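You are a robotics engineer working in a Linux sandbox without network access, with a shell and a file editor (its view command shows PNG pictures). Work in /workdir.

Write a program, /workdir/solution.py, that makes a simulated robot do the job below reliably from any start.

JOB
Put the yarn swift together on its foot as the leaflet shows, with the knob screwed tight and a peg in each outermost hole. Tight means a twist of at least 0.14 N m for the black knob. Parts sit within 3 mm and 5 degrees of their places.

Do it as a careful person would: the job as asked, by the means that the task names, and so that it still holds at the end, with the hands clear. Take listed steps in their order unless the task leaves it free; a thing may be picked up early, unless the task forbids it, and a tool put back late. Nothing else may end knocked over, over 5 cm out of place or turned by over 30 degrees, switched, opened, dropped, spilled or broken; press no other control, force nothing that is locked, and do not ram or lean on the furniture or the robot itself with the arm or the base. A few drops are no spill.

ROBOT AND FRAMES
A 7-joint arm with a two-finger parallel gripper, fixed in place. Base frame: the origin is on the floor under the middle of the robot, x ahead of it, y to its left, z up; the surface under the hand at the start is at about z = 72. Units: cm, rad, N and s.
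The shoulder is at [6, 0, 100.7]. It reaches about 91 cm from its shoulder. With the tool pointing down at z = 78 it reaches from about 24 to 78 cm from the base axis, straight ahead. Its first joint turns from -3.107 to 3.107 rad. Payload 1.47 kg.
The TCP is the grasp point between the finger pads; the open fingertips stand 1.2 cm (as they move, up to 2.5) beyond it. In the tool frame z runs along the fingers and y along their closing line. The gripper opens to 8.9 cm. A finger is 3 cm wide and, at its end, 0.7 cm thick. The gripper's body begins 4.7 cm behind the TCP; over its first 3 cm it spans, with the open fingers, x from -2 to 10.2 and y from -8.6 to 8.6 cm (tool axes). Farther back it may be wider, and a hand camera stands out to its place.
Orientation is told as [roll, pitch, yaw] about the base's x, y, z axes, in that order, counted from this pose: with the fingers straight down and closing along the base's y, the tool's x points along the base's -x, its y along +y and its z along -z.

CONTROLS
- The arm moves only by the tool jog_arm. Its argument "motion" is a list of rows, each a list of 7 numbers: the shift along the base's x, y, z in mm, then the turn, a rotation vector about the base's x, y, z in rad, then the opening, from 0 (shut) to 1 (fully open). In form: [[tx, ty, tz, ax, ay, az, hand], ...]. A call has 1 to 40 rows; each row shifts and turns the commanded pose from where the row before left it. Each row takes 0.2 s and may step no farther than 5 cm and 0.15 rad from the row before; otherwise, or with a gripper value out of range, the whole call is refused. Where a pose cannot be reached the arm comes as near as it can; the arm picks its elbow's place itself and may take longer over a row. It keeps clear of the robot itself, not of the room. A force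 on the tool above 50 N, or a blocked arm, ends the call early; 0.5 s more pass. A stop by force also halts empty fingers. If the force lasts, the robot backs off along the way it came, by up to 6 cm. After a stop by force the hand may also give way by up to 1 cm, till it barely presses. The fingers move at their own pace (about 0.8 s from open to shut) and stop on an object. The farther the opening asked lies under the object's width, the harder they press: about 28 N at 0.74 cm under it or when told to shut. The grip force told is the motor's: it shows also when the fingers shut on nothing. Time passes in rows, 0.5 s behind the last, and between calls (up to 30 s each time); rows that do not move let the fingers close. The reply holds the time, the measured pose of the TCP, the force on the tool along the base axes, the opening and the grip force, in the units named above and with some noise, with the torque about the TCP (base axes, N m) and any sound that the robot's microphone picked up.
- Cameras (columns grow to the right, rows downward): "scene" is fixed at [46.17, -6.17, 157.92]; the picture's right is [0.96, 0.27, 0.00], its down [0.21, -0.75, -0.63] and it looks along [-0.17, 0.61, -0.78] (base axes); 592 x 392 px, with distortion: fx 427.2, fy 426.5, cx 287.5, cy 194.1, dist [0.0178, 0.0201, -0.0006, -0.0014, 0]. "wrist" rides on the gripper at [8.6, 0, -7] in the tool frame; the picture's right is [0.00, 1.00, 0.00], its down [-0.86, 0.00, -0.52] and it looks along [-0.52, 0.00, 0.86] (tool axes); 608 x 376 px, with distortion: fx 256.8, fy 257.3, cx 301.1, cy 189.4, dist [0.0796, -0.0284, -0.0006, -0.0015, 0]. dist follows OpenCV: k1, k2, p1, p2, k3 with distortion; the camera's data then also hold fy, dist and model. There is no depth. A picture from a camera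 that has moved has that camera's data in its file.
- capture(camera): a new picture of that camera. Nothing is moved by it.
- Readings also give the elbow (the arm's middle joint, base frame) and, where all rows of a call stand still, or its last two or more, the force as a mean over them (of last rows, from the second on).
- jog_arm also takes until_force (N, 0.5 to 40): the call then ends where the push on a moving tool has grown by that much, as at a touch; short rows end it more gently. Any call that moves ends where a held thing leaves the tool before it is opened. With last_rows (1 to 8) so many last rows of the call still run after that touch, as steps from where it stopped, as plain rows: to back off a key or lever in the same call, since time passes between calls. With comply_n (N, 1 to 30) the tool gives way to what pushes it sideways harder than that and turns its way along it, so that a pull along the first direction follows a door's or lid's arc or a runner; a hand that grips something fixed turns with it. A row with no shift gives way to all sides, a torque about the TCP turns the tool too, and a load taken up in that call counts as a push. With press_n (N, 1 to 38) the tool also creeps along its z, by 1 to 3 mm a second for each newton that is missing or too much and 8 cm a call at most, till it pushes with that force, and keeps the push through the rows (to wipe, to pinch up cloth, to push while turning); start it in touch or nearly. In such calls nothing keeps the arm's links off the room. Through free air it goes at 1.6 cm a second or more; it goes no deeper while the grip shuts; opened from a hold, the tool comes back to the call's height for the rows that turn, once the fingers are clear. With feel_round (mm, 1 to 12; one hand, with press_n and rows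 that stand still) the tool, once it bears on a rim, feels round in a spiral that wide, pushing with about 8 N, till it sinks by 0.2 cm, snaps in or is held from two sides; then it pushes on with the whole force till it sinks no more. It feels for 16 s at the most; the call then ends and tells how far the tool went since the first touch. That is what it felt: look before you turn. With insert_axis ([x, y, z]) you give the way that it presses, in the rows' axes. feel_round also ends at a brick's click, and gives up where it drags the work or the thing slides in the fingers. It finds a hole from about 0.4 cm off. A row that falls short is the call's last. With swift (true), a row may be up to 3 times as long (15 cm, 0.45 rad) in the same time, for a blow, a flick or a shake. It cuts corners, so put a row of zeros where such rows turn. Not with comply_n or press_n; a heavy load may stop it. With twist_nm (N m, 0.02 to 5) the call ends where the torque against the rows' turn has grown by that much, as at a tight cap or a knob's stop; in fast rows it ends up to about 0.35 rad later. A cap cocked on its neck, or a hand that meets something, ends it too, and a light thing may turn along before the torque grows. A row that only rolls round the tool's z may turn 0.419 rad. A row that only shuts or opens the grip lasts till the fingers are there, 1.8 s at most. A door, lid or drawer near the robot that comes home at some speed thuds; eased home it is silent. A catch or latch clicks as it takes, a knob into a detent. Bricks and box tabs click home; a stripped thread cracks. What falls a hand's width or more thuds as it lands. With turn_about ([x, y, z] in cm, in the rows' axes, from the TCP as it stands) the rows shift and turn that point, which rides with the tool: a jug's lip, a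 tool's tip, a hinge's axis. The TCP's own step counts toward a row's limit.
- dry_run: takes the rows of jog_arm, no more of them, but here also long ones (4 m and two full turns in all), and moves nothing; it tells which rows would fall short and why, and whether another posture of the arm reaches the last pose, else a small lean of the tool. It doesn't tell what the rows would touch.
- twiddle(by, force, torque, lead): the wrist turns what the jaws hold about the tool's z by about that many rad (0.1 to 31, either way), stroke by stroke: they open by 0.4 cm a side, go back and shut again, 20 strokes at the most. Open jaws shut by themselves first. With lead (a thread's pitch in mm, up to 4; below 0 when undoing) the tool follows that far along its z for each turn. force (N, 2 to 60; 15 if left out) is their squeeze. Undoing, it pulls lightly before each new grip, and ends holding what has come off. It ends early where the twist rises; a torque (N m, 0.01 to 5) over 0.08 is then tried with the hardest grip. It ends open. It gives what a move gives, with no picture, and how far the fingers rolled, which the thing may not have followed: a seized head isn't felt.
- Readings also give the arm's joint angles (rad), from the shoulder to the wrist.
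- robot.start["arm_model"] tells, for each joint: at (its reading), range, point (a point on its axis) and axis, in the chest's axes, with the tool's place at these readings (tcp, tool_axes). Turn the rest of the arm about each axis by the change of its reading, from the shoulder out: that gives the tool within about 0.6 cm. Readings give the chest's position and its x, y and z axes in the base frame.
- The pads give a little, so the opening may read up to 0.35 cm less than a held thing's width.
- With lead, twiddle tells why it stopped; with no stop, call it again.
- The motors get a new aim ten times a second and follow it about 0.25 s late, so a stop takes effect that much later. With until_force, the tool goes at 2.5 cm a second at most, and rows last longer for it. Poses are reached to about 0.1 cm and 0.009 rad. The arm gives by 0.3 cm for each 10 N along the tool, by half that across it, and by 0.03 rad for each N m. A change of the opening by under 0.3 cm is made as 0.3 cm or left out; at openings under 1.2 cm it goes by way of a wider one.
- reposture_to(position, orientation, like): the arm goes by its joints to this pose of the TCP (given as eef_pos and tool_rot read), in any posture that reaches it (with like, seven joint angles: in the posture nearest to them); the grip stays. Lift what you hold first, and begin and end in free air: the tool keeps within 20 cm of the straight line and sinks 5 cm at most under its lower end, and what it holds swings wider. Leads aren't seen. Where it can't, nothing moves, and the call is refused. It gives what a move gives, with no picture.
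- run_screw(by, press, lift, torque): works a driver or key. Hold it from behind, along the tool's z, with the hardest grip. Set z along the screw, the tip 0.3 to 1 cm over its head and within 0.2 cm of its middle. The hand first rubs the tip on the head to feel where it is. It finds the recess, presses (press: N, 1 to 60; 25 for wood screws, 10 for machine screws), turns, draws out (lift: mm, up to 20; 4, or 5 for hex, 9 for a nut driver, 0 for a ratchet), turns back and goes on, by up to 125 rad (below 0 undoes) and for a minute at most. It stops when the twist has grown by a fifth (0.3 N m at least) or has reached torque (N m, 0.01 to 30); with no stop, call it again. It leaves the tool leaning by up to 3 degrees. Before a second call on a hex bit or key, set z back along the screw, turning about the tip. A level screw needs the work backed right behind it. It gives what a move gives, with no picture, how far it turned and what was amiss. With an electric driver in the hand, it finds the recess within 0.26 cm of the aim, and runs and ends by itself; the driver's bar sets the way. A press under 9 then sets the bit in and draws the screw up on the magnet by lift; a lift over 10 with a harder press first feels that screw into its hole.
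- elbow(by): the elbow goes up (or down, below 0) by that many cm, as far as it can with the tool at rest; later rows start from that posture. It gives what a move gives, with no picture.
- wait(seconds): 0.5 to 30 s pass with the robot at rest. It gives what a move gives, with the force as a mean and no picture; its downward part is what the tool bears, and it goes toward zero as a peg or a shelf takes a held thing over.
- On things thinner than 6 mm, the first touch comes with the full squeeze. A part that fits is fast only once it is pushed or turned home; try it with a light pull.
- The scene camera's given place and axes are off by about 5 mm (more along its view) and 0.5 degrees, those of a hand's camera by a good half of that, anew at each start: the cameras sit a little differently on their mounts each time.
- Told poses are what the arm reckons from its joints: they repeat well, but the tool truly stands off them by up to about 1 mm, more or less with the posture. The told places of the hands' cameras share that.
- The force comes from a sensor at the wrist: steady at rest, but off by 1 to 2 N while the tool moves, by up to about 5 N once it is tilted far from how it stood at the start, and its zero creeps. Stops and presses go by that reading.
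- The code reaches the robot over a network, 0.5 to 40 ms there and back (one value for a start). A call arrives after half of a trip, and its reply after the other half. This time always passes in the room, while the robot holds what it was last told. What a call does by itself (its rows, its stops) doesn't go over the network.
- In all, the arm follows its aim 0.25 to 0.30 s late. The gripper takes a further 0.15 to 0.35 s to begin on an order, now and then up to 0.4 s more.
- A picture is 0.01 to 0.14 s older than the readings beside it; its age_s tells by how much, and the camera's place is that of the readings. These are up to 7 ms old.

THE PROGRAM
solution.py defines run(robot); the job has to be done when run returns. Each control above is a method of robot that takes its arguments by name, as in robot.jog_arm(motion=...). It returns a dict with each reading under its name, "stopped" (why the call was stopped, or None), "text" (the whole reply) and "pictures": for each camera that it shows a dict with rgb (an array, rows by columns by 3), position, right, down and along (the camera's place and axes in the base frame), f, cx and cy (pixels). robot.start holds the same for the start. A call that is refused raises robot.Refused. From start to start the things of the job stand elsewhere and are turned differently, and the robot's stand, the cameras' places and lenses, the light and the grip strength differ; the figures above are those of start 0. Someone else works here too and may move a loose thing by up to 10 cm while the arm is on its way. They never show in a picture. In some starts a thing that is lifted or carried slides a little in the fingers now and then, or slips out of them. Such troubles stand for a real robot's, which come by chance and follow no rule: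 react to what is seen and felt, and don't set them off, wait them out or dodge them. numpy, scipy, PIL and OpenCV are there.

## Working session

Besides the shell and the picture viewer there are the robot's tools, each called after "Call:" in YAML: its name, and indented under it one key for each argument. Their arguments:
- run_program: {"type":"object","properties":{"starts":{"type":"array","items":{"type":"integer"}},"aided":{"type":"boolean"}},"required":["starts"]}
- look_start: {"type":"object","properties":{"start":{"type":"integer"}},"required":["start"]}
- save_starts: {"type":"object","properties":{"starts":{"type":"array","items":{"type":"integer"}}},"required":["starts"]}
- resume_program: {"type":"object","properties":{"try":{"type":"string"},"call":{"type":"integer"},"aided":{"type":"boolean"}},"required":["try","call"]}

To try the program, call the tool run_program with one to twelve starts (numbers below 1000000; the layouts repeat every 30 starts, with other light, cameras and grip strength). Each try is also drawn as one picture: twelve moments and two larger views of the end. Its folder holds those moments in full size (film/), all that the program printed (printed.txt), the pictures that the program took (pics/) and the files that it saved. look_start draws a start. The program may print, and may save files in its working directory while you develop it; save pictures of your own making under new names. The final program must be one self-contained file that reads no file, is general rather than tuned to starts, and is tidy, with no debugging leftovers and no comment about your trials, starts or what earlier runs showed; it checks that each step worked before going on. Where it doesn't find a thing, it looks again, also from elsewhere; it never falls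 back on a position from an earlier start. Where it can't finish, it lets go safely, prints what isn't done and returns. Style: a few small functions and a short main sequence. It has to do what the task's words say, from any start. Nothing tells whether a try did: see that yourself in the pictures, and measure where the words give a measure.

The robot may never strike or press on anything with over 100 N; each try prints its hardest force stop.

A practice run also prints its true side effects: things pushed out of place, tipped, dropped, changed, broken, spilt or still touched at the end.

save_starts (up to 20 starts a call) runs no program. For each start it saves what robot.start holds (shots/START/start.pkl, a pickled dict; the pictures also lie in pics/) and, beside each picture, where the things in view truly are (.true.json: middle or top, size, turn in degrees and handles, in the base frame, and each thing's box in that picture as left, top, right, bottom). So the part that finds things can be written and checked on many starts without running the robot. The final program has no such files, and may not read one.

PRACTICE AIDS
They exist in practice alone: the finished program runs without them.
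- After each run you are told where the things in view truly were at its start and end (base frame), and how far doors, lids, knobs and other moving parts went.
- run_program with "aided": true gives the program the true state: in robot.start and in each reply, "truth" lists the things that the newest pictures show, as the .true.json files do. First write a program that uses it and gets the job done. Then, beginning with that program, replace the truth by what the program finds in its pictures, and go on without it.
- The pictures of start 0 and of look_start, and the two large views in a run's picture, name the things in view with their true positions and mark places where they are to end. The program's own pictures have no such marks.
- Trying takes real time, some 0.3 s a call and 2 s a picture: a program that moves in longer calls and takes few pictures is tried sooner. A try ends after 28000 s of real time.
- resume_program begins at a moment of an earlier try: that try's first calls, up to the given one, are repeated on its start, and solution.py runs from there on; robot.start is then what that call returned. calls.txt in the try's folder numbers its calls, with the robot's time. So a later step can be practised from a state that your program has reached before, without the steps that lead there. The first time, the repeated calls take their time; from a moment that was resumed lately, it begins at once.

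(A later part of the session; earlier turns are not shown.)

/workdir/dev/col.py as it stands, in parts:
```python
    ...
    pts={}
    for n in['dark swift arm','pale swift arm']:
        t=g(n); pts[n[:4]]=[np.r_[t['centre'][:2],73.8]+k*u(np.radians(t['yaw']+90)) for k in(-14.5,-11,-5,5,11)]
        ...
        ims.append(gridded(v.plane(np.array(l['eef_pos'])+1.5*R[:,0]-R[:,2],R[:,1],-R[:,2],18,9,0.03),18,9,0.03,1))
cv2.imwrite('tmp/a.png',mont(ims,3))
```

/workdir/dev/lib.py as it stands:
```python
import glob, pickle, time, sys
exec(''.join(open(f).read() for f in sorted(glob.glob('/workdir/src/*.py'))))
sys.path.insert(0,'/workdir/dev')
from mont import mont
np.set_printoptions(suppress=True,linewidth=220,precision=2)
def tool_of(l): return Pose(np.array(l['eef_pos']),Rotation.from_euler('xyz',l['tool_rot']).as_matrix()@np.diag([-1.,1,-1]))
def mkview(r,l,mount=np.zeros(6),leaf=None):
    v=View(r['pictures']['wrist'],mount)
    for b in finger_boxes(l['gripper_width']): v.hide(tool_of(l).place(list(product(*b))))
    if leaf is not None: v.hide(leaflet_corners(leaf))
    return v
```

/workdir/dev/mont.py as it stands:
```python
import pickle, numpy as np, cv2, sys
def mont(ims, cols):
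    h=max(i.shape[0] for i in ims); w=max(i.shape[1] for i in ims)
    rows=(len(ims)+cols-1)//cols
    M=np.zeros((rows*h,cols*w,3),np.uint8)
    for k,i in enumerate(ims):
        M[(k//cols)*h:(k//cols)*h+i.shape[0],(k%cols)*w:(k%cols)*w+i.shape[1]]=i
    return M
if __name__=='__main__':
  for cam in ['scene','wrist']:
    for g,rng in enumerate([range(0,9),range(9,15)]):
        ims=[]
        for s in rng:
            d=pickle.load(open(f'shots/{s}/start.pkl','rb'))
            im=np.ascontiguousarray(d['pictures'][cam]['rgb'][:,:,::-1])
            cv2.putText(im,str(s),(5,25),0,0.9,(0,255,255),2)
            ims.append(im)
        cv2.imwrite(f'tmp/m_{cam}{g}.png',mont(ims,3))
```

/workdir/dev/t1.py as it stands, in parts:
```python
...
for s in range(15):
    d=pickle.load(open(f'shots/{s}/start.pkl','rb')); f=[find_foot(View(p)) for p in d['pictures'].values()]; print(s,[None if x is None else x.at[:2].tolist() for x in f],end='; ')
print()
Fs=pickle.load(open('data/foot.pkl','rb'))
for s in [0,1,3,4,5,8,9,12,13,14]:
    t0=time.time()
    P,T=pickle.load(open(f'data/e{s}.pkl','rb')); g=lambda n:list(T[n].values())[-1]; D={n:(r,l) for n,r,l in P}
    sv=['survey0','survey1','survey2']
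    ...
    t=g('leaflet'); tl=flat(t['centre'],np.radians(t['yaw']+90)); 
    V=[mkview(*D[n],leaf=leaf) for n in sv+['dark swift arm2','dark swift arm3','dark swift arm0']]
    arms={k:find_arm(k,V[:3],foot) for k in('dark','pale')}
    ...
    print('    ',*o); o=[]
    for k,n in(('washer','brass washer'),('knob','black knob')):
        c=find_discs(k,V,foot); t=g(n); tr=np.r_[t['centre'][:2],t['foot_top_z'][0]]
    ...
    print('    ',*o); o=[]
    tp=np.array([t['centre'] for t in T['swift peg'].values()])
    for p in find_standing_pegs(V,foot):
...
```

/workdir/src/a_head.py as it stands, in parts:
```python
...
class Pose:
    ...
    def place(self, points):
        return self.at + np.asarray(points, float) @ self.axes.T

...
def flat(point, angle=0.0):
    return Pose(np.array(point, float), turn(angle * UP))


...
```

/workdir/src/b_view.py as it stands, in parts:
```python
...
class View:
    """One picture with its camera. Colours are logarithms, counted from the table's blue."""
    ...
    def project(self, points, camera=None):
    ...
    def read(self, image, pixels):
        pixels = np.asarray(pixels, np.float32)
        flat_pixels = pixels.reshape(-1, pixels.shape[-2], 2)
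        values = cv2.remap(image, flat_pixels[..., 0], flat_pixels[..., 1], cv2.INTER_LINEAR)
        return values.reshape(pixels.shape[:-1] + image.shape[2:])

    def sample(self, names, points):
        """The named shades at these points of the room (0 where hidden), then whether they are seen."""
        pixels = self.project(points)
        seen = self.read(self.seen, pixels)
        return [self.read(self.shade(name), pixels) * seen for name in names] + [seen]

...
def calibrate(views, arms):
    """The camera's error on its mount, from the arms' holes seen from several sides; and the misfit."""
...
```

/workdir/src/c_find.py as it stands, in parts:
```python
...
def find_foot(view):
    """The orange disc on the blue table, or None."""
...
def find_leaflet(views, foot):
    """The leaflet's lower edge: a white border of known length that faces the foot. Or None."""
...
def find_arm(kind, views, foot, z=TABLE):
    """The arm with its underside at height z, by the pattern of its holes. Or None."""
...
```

View /workdir/tmp/m_scene0.png

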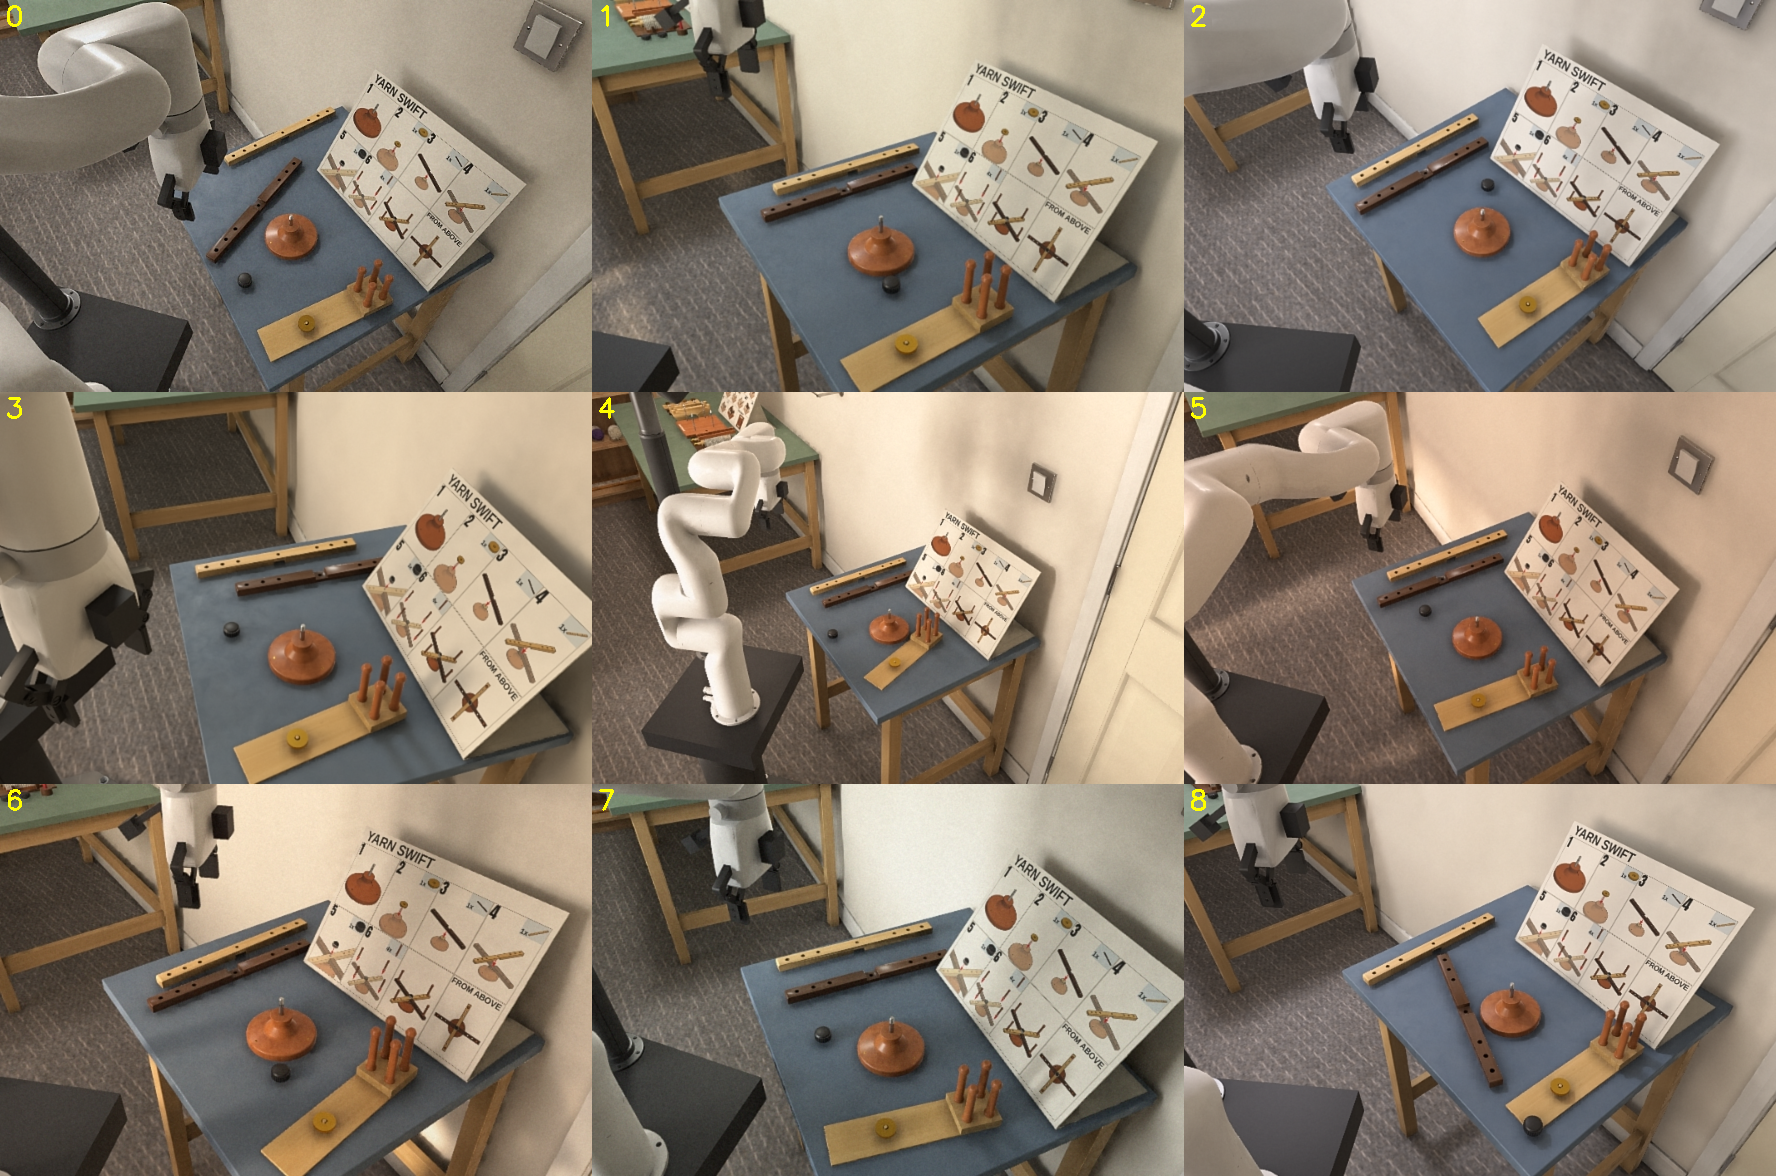

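```bash
cd /workdir && cat > dev/lay.py <<'E'
from lib import *
import json
Fs=pickle.load(open('data/foot.pkl','rb'))
ims=[]
for s in range(15):
    th=[]
    for f in glob.glob(f'shots/{s}/pics/*.true.json'): th+=json.load(open(f))['things']
    d=pickle.load(open(f'shots/{s}/start.pkl','rb')); foot=find_foot(View(d['pictures']['scene']))
    if s in Fs:
        P,T=pickle.load(open(f'data/e{s}.pkl','rb')); th=[t for n in T for t in T[n].values()]
    im=np.full((400,400,3),255,np.uint8); px=lambda p:(int((p[0]+15)*4),int(400-(p[1]-5)*4))
    for t in th:
        p=flat(t['centre'],np.radians(t['yaw'])); a,b=t['size'][0]/2,t['size'][1]/2
        col={'brass washer':(0,200,255),'black knob':(0,0,0),'swift peg':(0,0,255),'dark swift arm':(20,40,100),'pale swift arm':(100,180,220)}.get(t['name'],(160,160,160))
        cv2.polylines(im,[np.array([px(q) for q in p.place([[a,b,0],[-a,b,0],[-a,-b,0],[a,-b,0]])])],True,col,2)
    cv2.circle(im,px(foot.at),25,(0,100,255),1); cv2.circle(im,px(foot.at),74,(200,200,200),1); cv2.circle(im,px((6,0)),72*4,(0,200,0),1)
    cv2.putText(im,str(s),(5,25),0,0.9,(0,0,0),2); cv2.rectangle(im,(0,0),(399,399),(0,0,0),1); ims.append(im)
cv2.imwrite('tmp/a.png',mont(ims,5))
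E
cd /workdir && PYTHONPATH=dev python dev/lay.py
```

```text
Traceback (most recent call last):
  File "/workdir/dev/lay.py", line 1, in <module>
    from lib import *
  File "/workdir/dev/lib.py", line 2, in <module>
    exec(''.join(open(f).read() for f in sorted(glob.glob('/workdir/src/*.py'))))
    ~~~~^^^^^^^^^^^^^^^^^^^^^^^^^^^^^^^^^^^^^^^^^^^^^^^^^^^^^^^^^^^^^^^^^^^^^^^^^
  File "<string>", line 11, in <module>
ModuleNotFoundError: No module named 'cv2'
```

View /workdir/tmp/a.png

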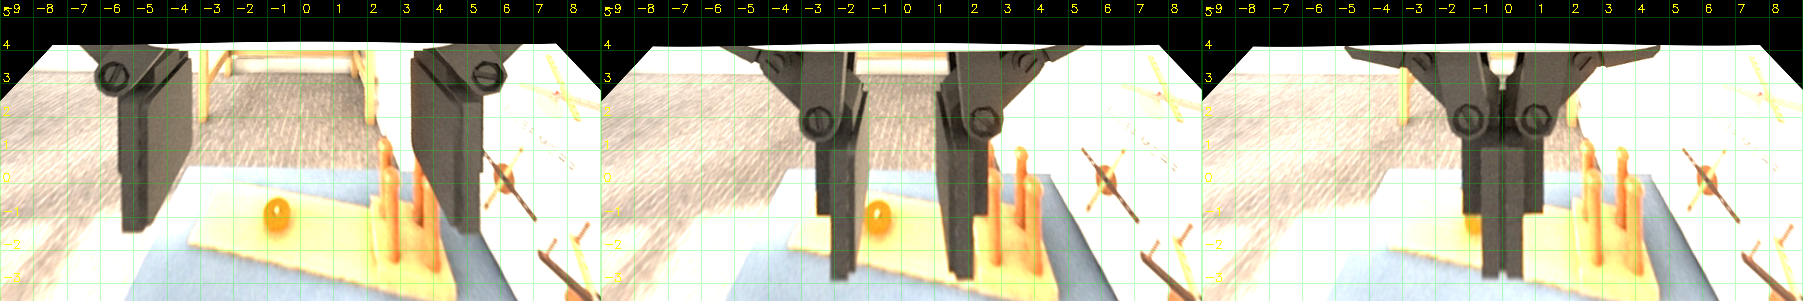

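```bash
cd /workdir && echo $PYTHONPATH; python dev/lay.py
```

```text
  File "/workdir/dev/lay.py", line 13, in <module>
    p=flat(t['centre'],np.radians(t['yaw'])); a,b=t['size'][0]/2,t['size'][1]/2
                                  ~^^^^^^^
KeyError: 'yaw'
```

View /workdir/tmp/a.png

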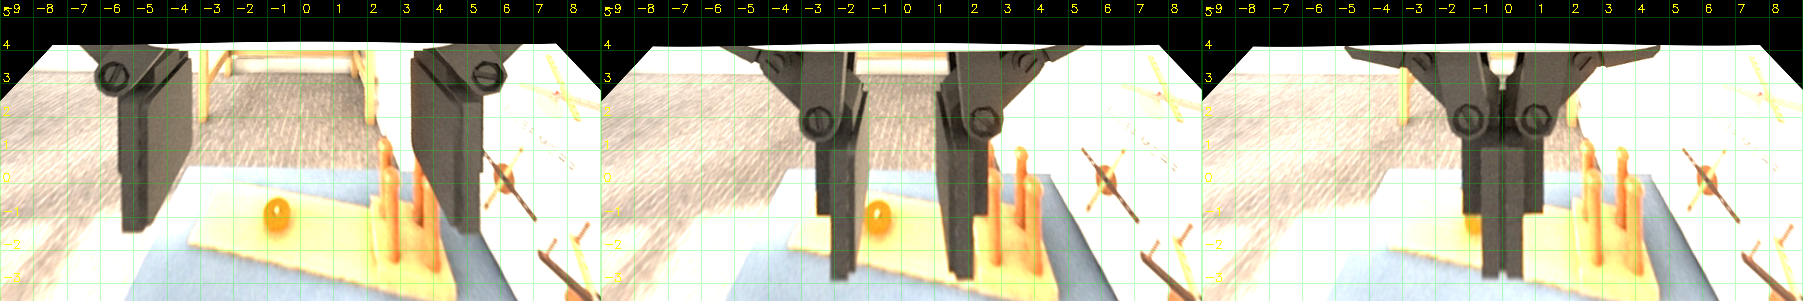

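```bash
cd /workdir && sed -i "s/    for t in th:/    for t in [t for t in th if 'yaw' in t]:/" dev/lay.py && python dev/lay.py && echo ok
```

```text
ok
```

View /workdir/tmp/a.png

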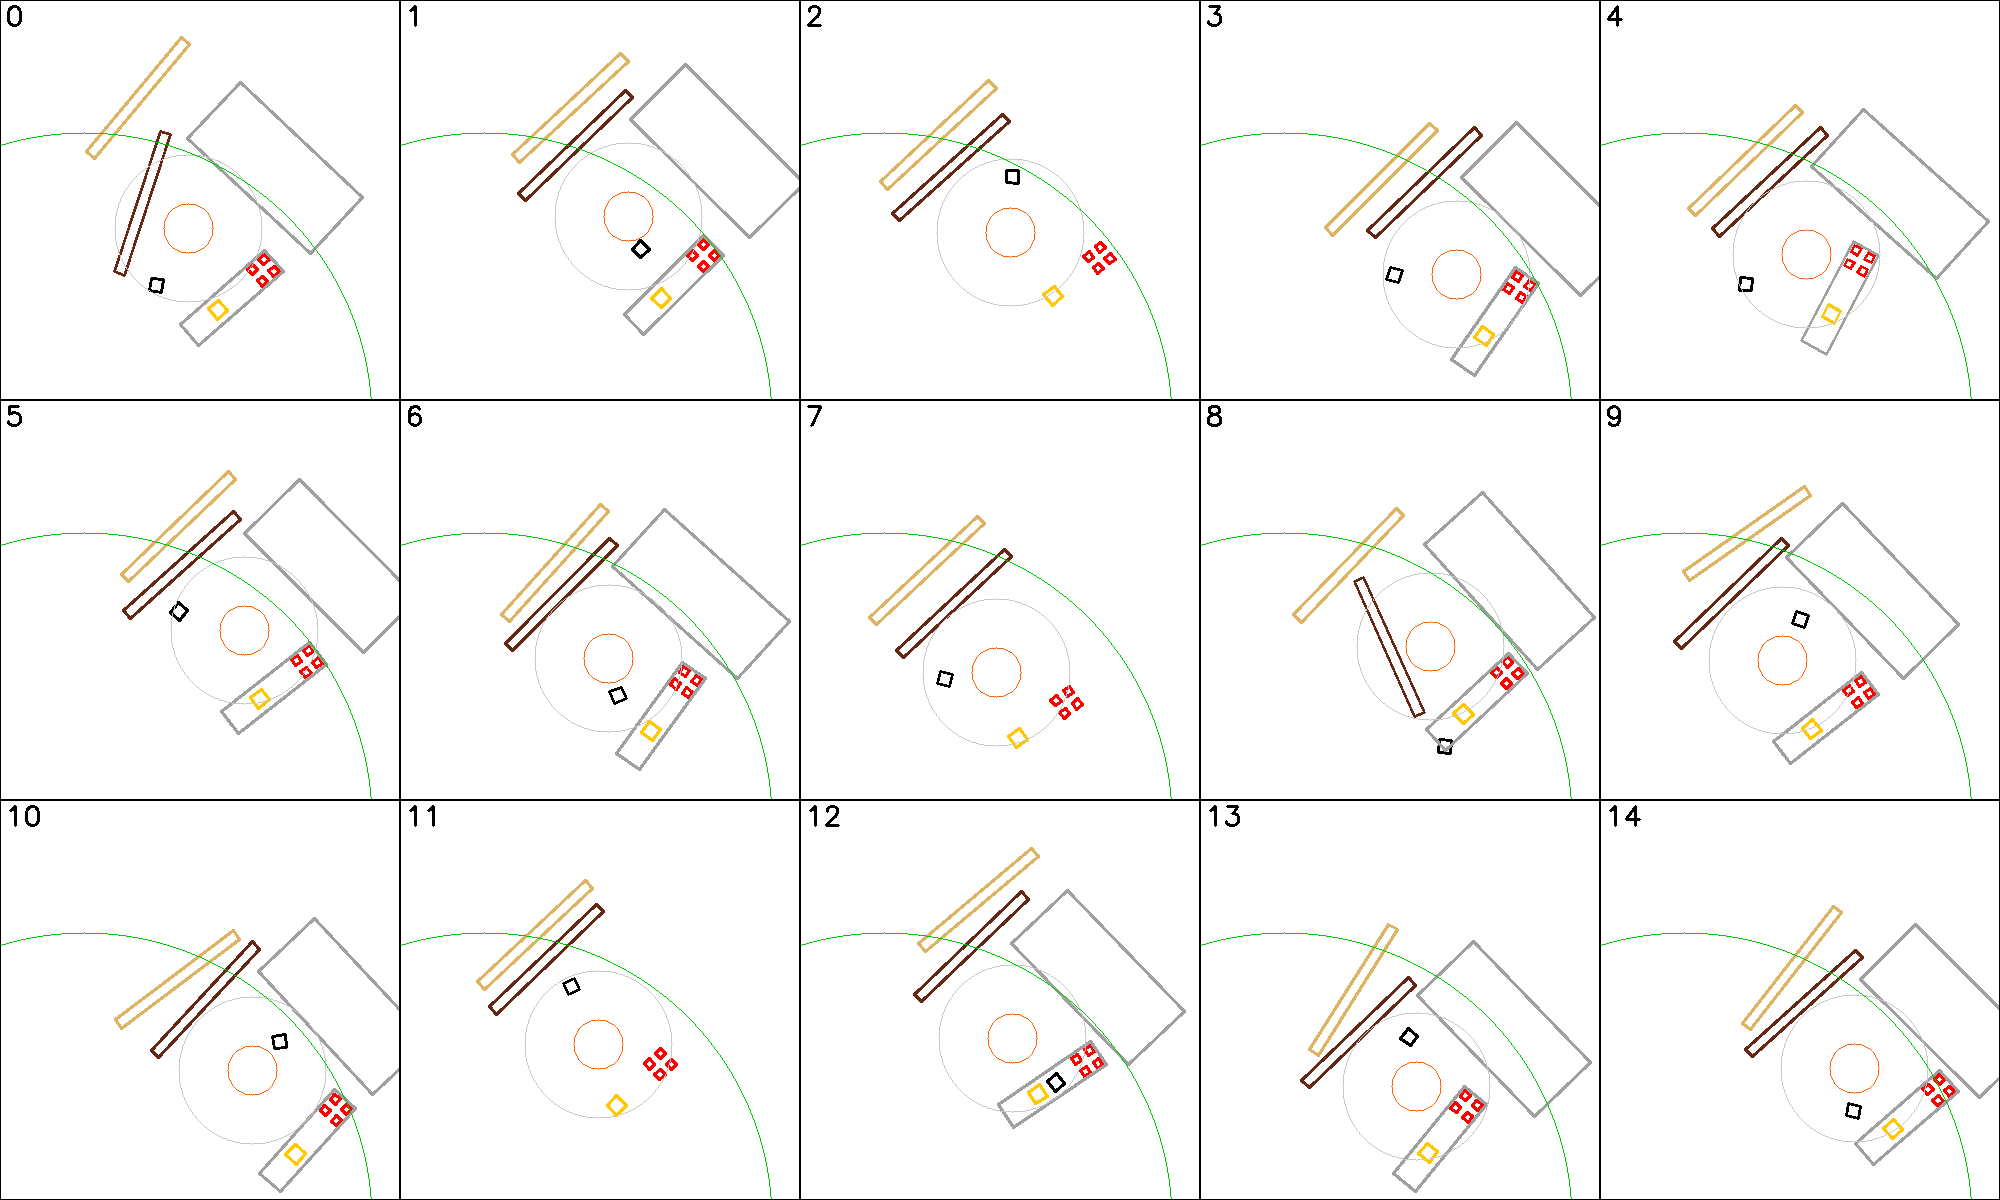

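```bash
cd /workdir && sed -n '/^def run/,$p' runs/007_start9/solution.py; cat > dev/t2.py <<'E'
from lib import *
ims=[]
for s in [0,1,8,14]:
    P,T=pickle.load(open(f'data/e{s}.pkl','rb')); D={n:(r,l) for n,r,l in P}
    for n in ['survey0','survey1','survey2']:
        v=mkview(*D[n]); im=np.ascontiguousarray(D[n][0]['pictures']['wrist']['rgb'][::-1,::-1,::-1]); ims.append(im)
cv2.imwrite('tmp/a.png',mont(ims,3))
E
python dev/t2.py
```

```text
def run(robot):
    a = Arm(robot); P = []; T={}
    def note(r):
        for t in r.get('truth',[]): T.setdefault(t['name'],{})[tuple(np.round(np.array(t['centre'])/2))]=t
    def snap(name):
        r = robot.capture(camera='wrist'); P.append((name, r, a.last)); note(r); print(name, a.last['eef_pos'], a.last['tool_rot'], a.last['joint angles'],a.last['stopped'])
    note(robot.start); P.append(('start',robot.start,robot.start))
    v=View(robot.start['pictures']['scene'])
    im=v.plane([45,45,73.5],[1,0,0],[0,1,0],50,50,0.25).astype(np.float32)+5
    o=np.clip(np.log(im[...,0]/im[...,1]),0,0.7)*(im[...,0]>60)
    k=cv2.getStructuringElement(cv2.MORPH_ELLIPSE,(49,49)).astype(np.float32)
    i,j=np.unravel_index(cv2.filter2D(o,-1,k).argmax(),o.shape); F=np.array([20+j*.25,70-i*.25,77]); print('foot',F)
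    def u(y): return np.array([np.cos(y),np.sin(y),0])
    def go(p,yaw,lean=0,zs=92):
        while reach(p,ori(yaw,lean))>63 and lean<0.7: lean+=0.05
        if a.p[2]<zs-1: a.move([a.p[0],a.p[1],zs],a.last['tool_rot'][2],a.last['tool_rot'][1],still=0)
        if p[2]<zs-1: a.move([p[0],p[1],zs],yaw,lean,still=0)
        a.move(p,yaw,lean)
    b=np.radians(45)
    p=F+2*u(b)+4*u(b+np.pi/2); p[2]=108
    a.last=robot.reposture_to(position=list(p),orientation=[0,0,b-np.pi],like=[az(p),0.3,0,1.4,0,1.1,0]); print(a.last['text']); a.shift([0,0,0],2); snap('survey0')
    p=F+22*u(b+np.pi/2)-5*u(b); p[2]=106; go(p,b-np.pi/2); snap('survey1')
    p=F-8*u(b+np.pi/2)-2*u(b); p[2]=106; go(p,b+np.pi/2); snap('survey2')
    one=lambda n: np.array(list(T[n].values())[-1]['centre'])
    for n in ['dark swift arm','pale swift arm']:
        c=one(n); y=np.radians(list(T[n].values())[-1]['yaw']+90)
        if u(y)@u(az(c))<0: y+=np.pi
        p=c-6*u(y); p[2]=90; go(p,y+np.pi,zs=95); snap(n+'0')
        p=c-3.5*u(y); p[2]=83; go(p,y+np.pi,zs=84); snap(n+'1')
        if n[0]=='d':
            p=c-6*u(y); p[2]=92; go(p,y+np.pi/2,zs=92); snap(n+'2')
            go(p,y-np.pi/2,zs=92); snap(n+'3')
    for i,y in enumerate([b-np.pi/2,b-np.pi,b+np.pi/2]):
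        go([F[0],F[1],86],y,zs=90); snap(f'foot{i}')
    c=one('black knob'); go([c[0],c[1],86],az(c)+np.pi,zs=90); snap('knob')
    c=one('brass washer'); go([c[0],c[1],82],az(c)+np.pi,zs=90); snap('washer')
    c=np.mean([t['centre'] for t in T['swift peg'].values()],0)
    go([c[0],c[1],90],az(c)+np.pi,0.0); snap('pegs0')
    p=c-5*u(az(c)); p[2]=90; go(p,az(c)+np.pi/2); snap('pegs1')
    go(p,az(c)-0.6); snap('pegs2')
    pickle.dump((P,T), open('expl.pkl','wb'))
```

View /workdir/tmp/a.png

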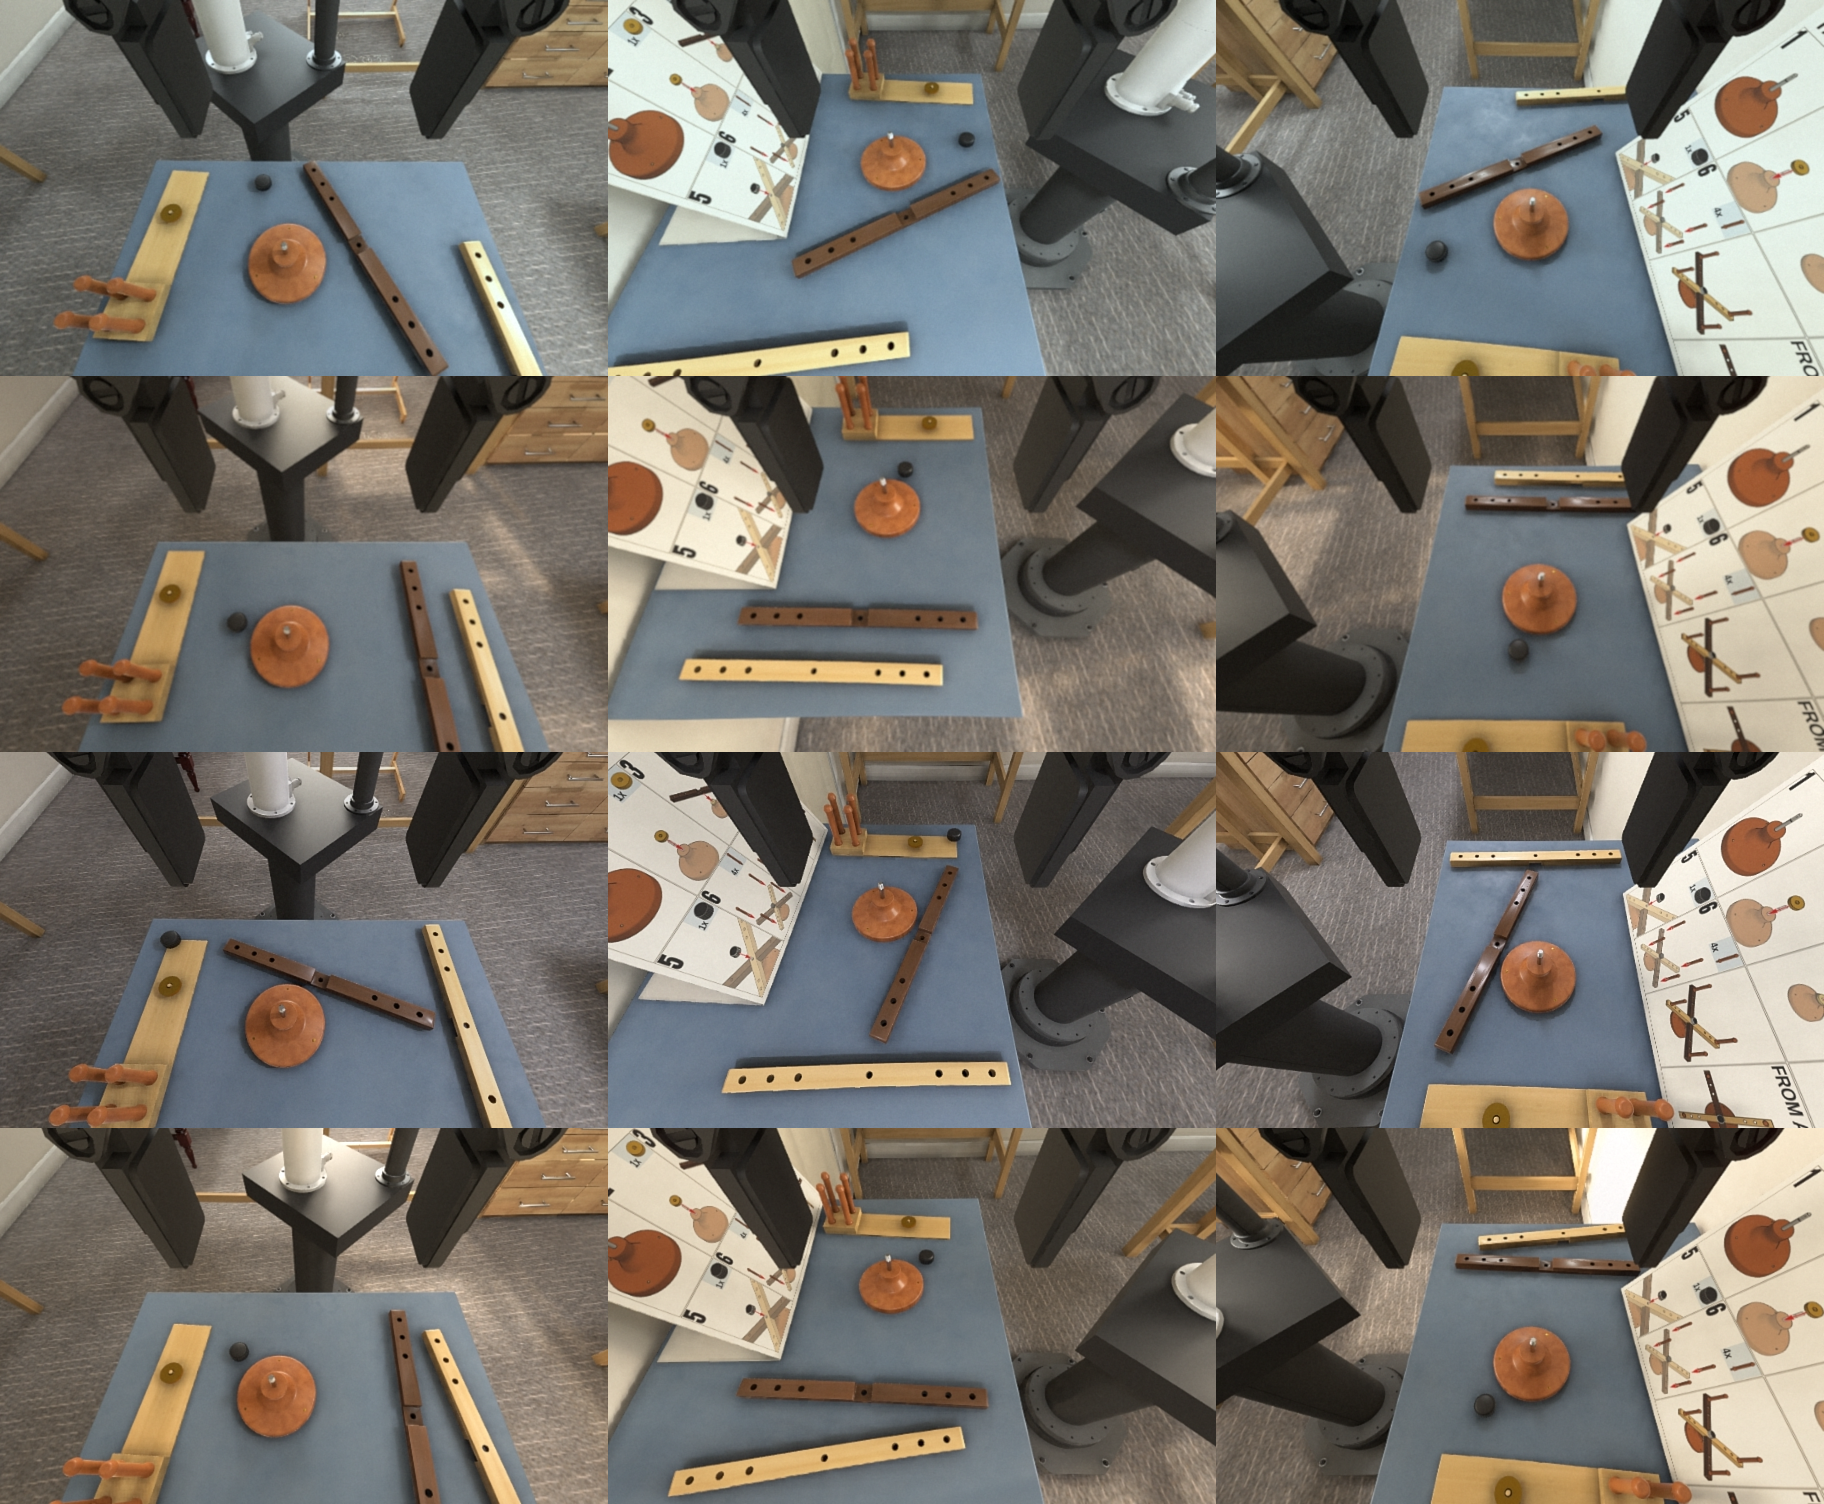

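```bash
cd /workdir && cat > dev/t3.py <<'E'
from lib import *
Fs=pickle.load(open('data/foot.pkl','rb'))
ims=[]
def side(v,c,w,h,res):
    d=c-v.camera.at; d[2]=0; d/=np.linalg.norm(d); e=np.cross(d,UP)
    a=np.arange(-w,w,res); b=np.arange(h,-1.5,-res)
    P=c+a[None,:,None]*e+b[:,None,None]*UP
    im=np.ascontiguousarray(np.clip(v.read(v.rgb,v.project(P))*1.3,0,255).astype(np.uint8)[...,::-1])
    for x in range(-int(w),int(w)+1): cv2.line(im,(int((x+w)/res),0),(int((x+w)/res),len(b)),(0,255,0),1)
    for z in range(0,int(h)+1): cv2.line(im,(0,int((h-z)/res)),(len(a),int((h-z)/res)),(0,255,0),1)
    return im
for s in [8,14]:
    P,T=pickle.load(open(f'data/e{s}.pkl','rb')); D={n:(r,l) for n,r,l in P}
    sv=['survey0','survey1','survey2']
    V=[mkview(*D[n]) for n in sv]; foot=find_foot(V[0]); leaf=find_leaflet(V,foot)
    V=[mkview(*D[n],leaf=leaf) for n in sv+['dark swift arm2','dark swift arm3','dark swift arm0']]
    mount,q=calibrate(V,{k:find_arm(k,V[:3],foot) for k in('dark','pale')})
    c=np.r_[Fs[s],72]
    L=[]
    for n in D:
        if n=='start': continue
        v=mkview(*D[n],mount); d=v.camera.at-c-2*UP
        if v.sample([],np.array([c+2*UP,c+5*UP]))[0].min()>0.9: L.append((d[2]/np.linalg.norm(d),n,v))
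    L.sort(key=lambda x:x[0]); print([(round(a,2),n) for a,n,_ in L])
    ims+=[side(v,c,7.5,9.5,.025) for _,_,v in L[:3]]
cv2.imwrite('tmp/a.png',mont(ims,3))
E
python dev/t3.py
```

```text
[(np.float64(0.64), 'pegs0'), (np.float64(0.64), 'pegs1'), (np.float64(0.79), 'survey1'), (np.float64(0.8), 'dark swift arm1'), (np.float64(0.81), 'dark swift arm3'), (np.float64(0.9), 'foot2'), (np.float64(0.91), 'dark swift arm0'), (np.float64(0.91), 'survey2'), (np.float64(0.92), 'foot1'), (np.float64(0.92), 'foot0'), (np.float64(0.97), 'survey0'), (np.float64(0.99), 'dark swift arm2')]
[(np.float64(0.58), 'washer'), (np.float64(0.65), 'dark swift arm3'), (np.float64(0.73), 'dark swift arm0'), (np.float64(0.78), 'survey1'), (np.float64(0.9), 'foot0'), (np.float64(0.9), 'foot1'), (np.float64(0.91), 'knob'), (np.float64(0.93), 'survey2'), (np.float64(0.93), 'foot2'), (np.float64(0.96), 'survey0')]
```

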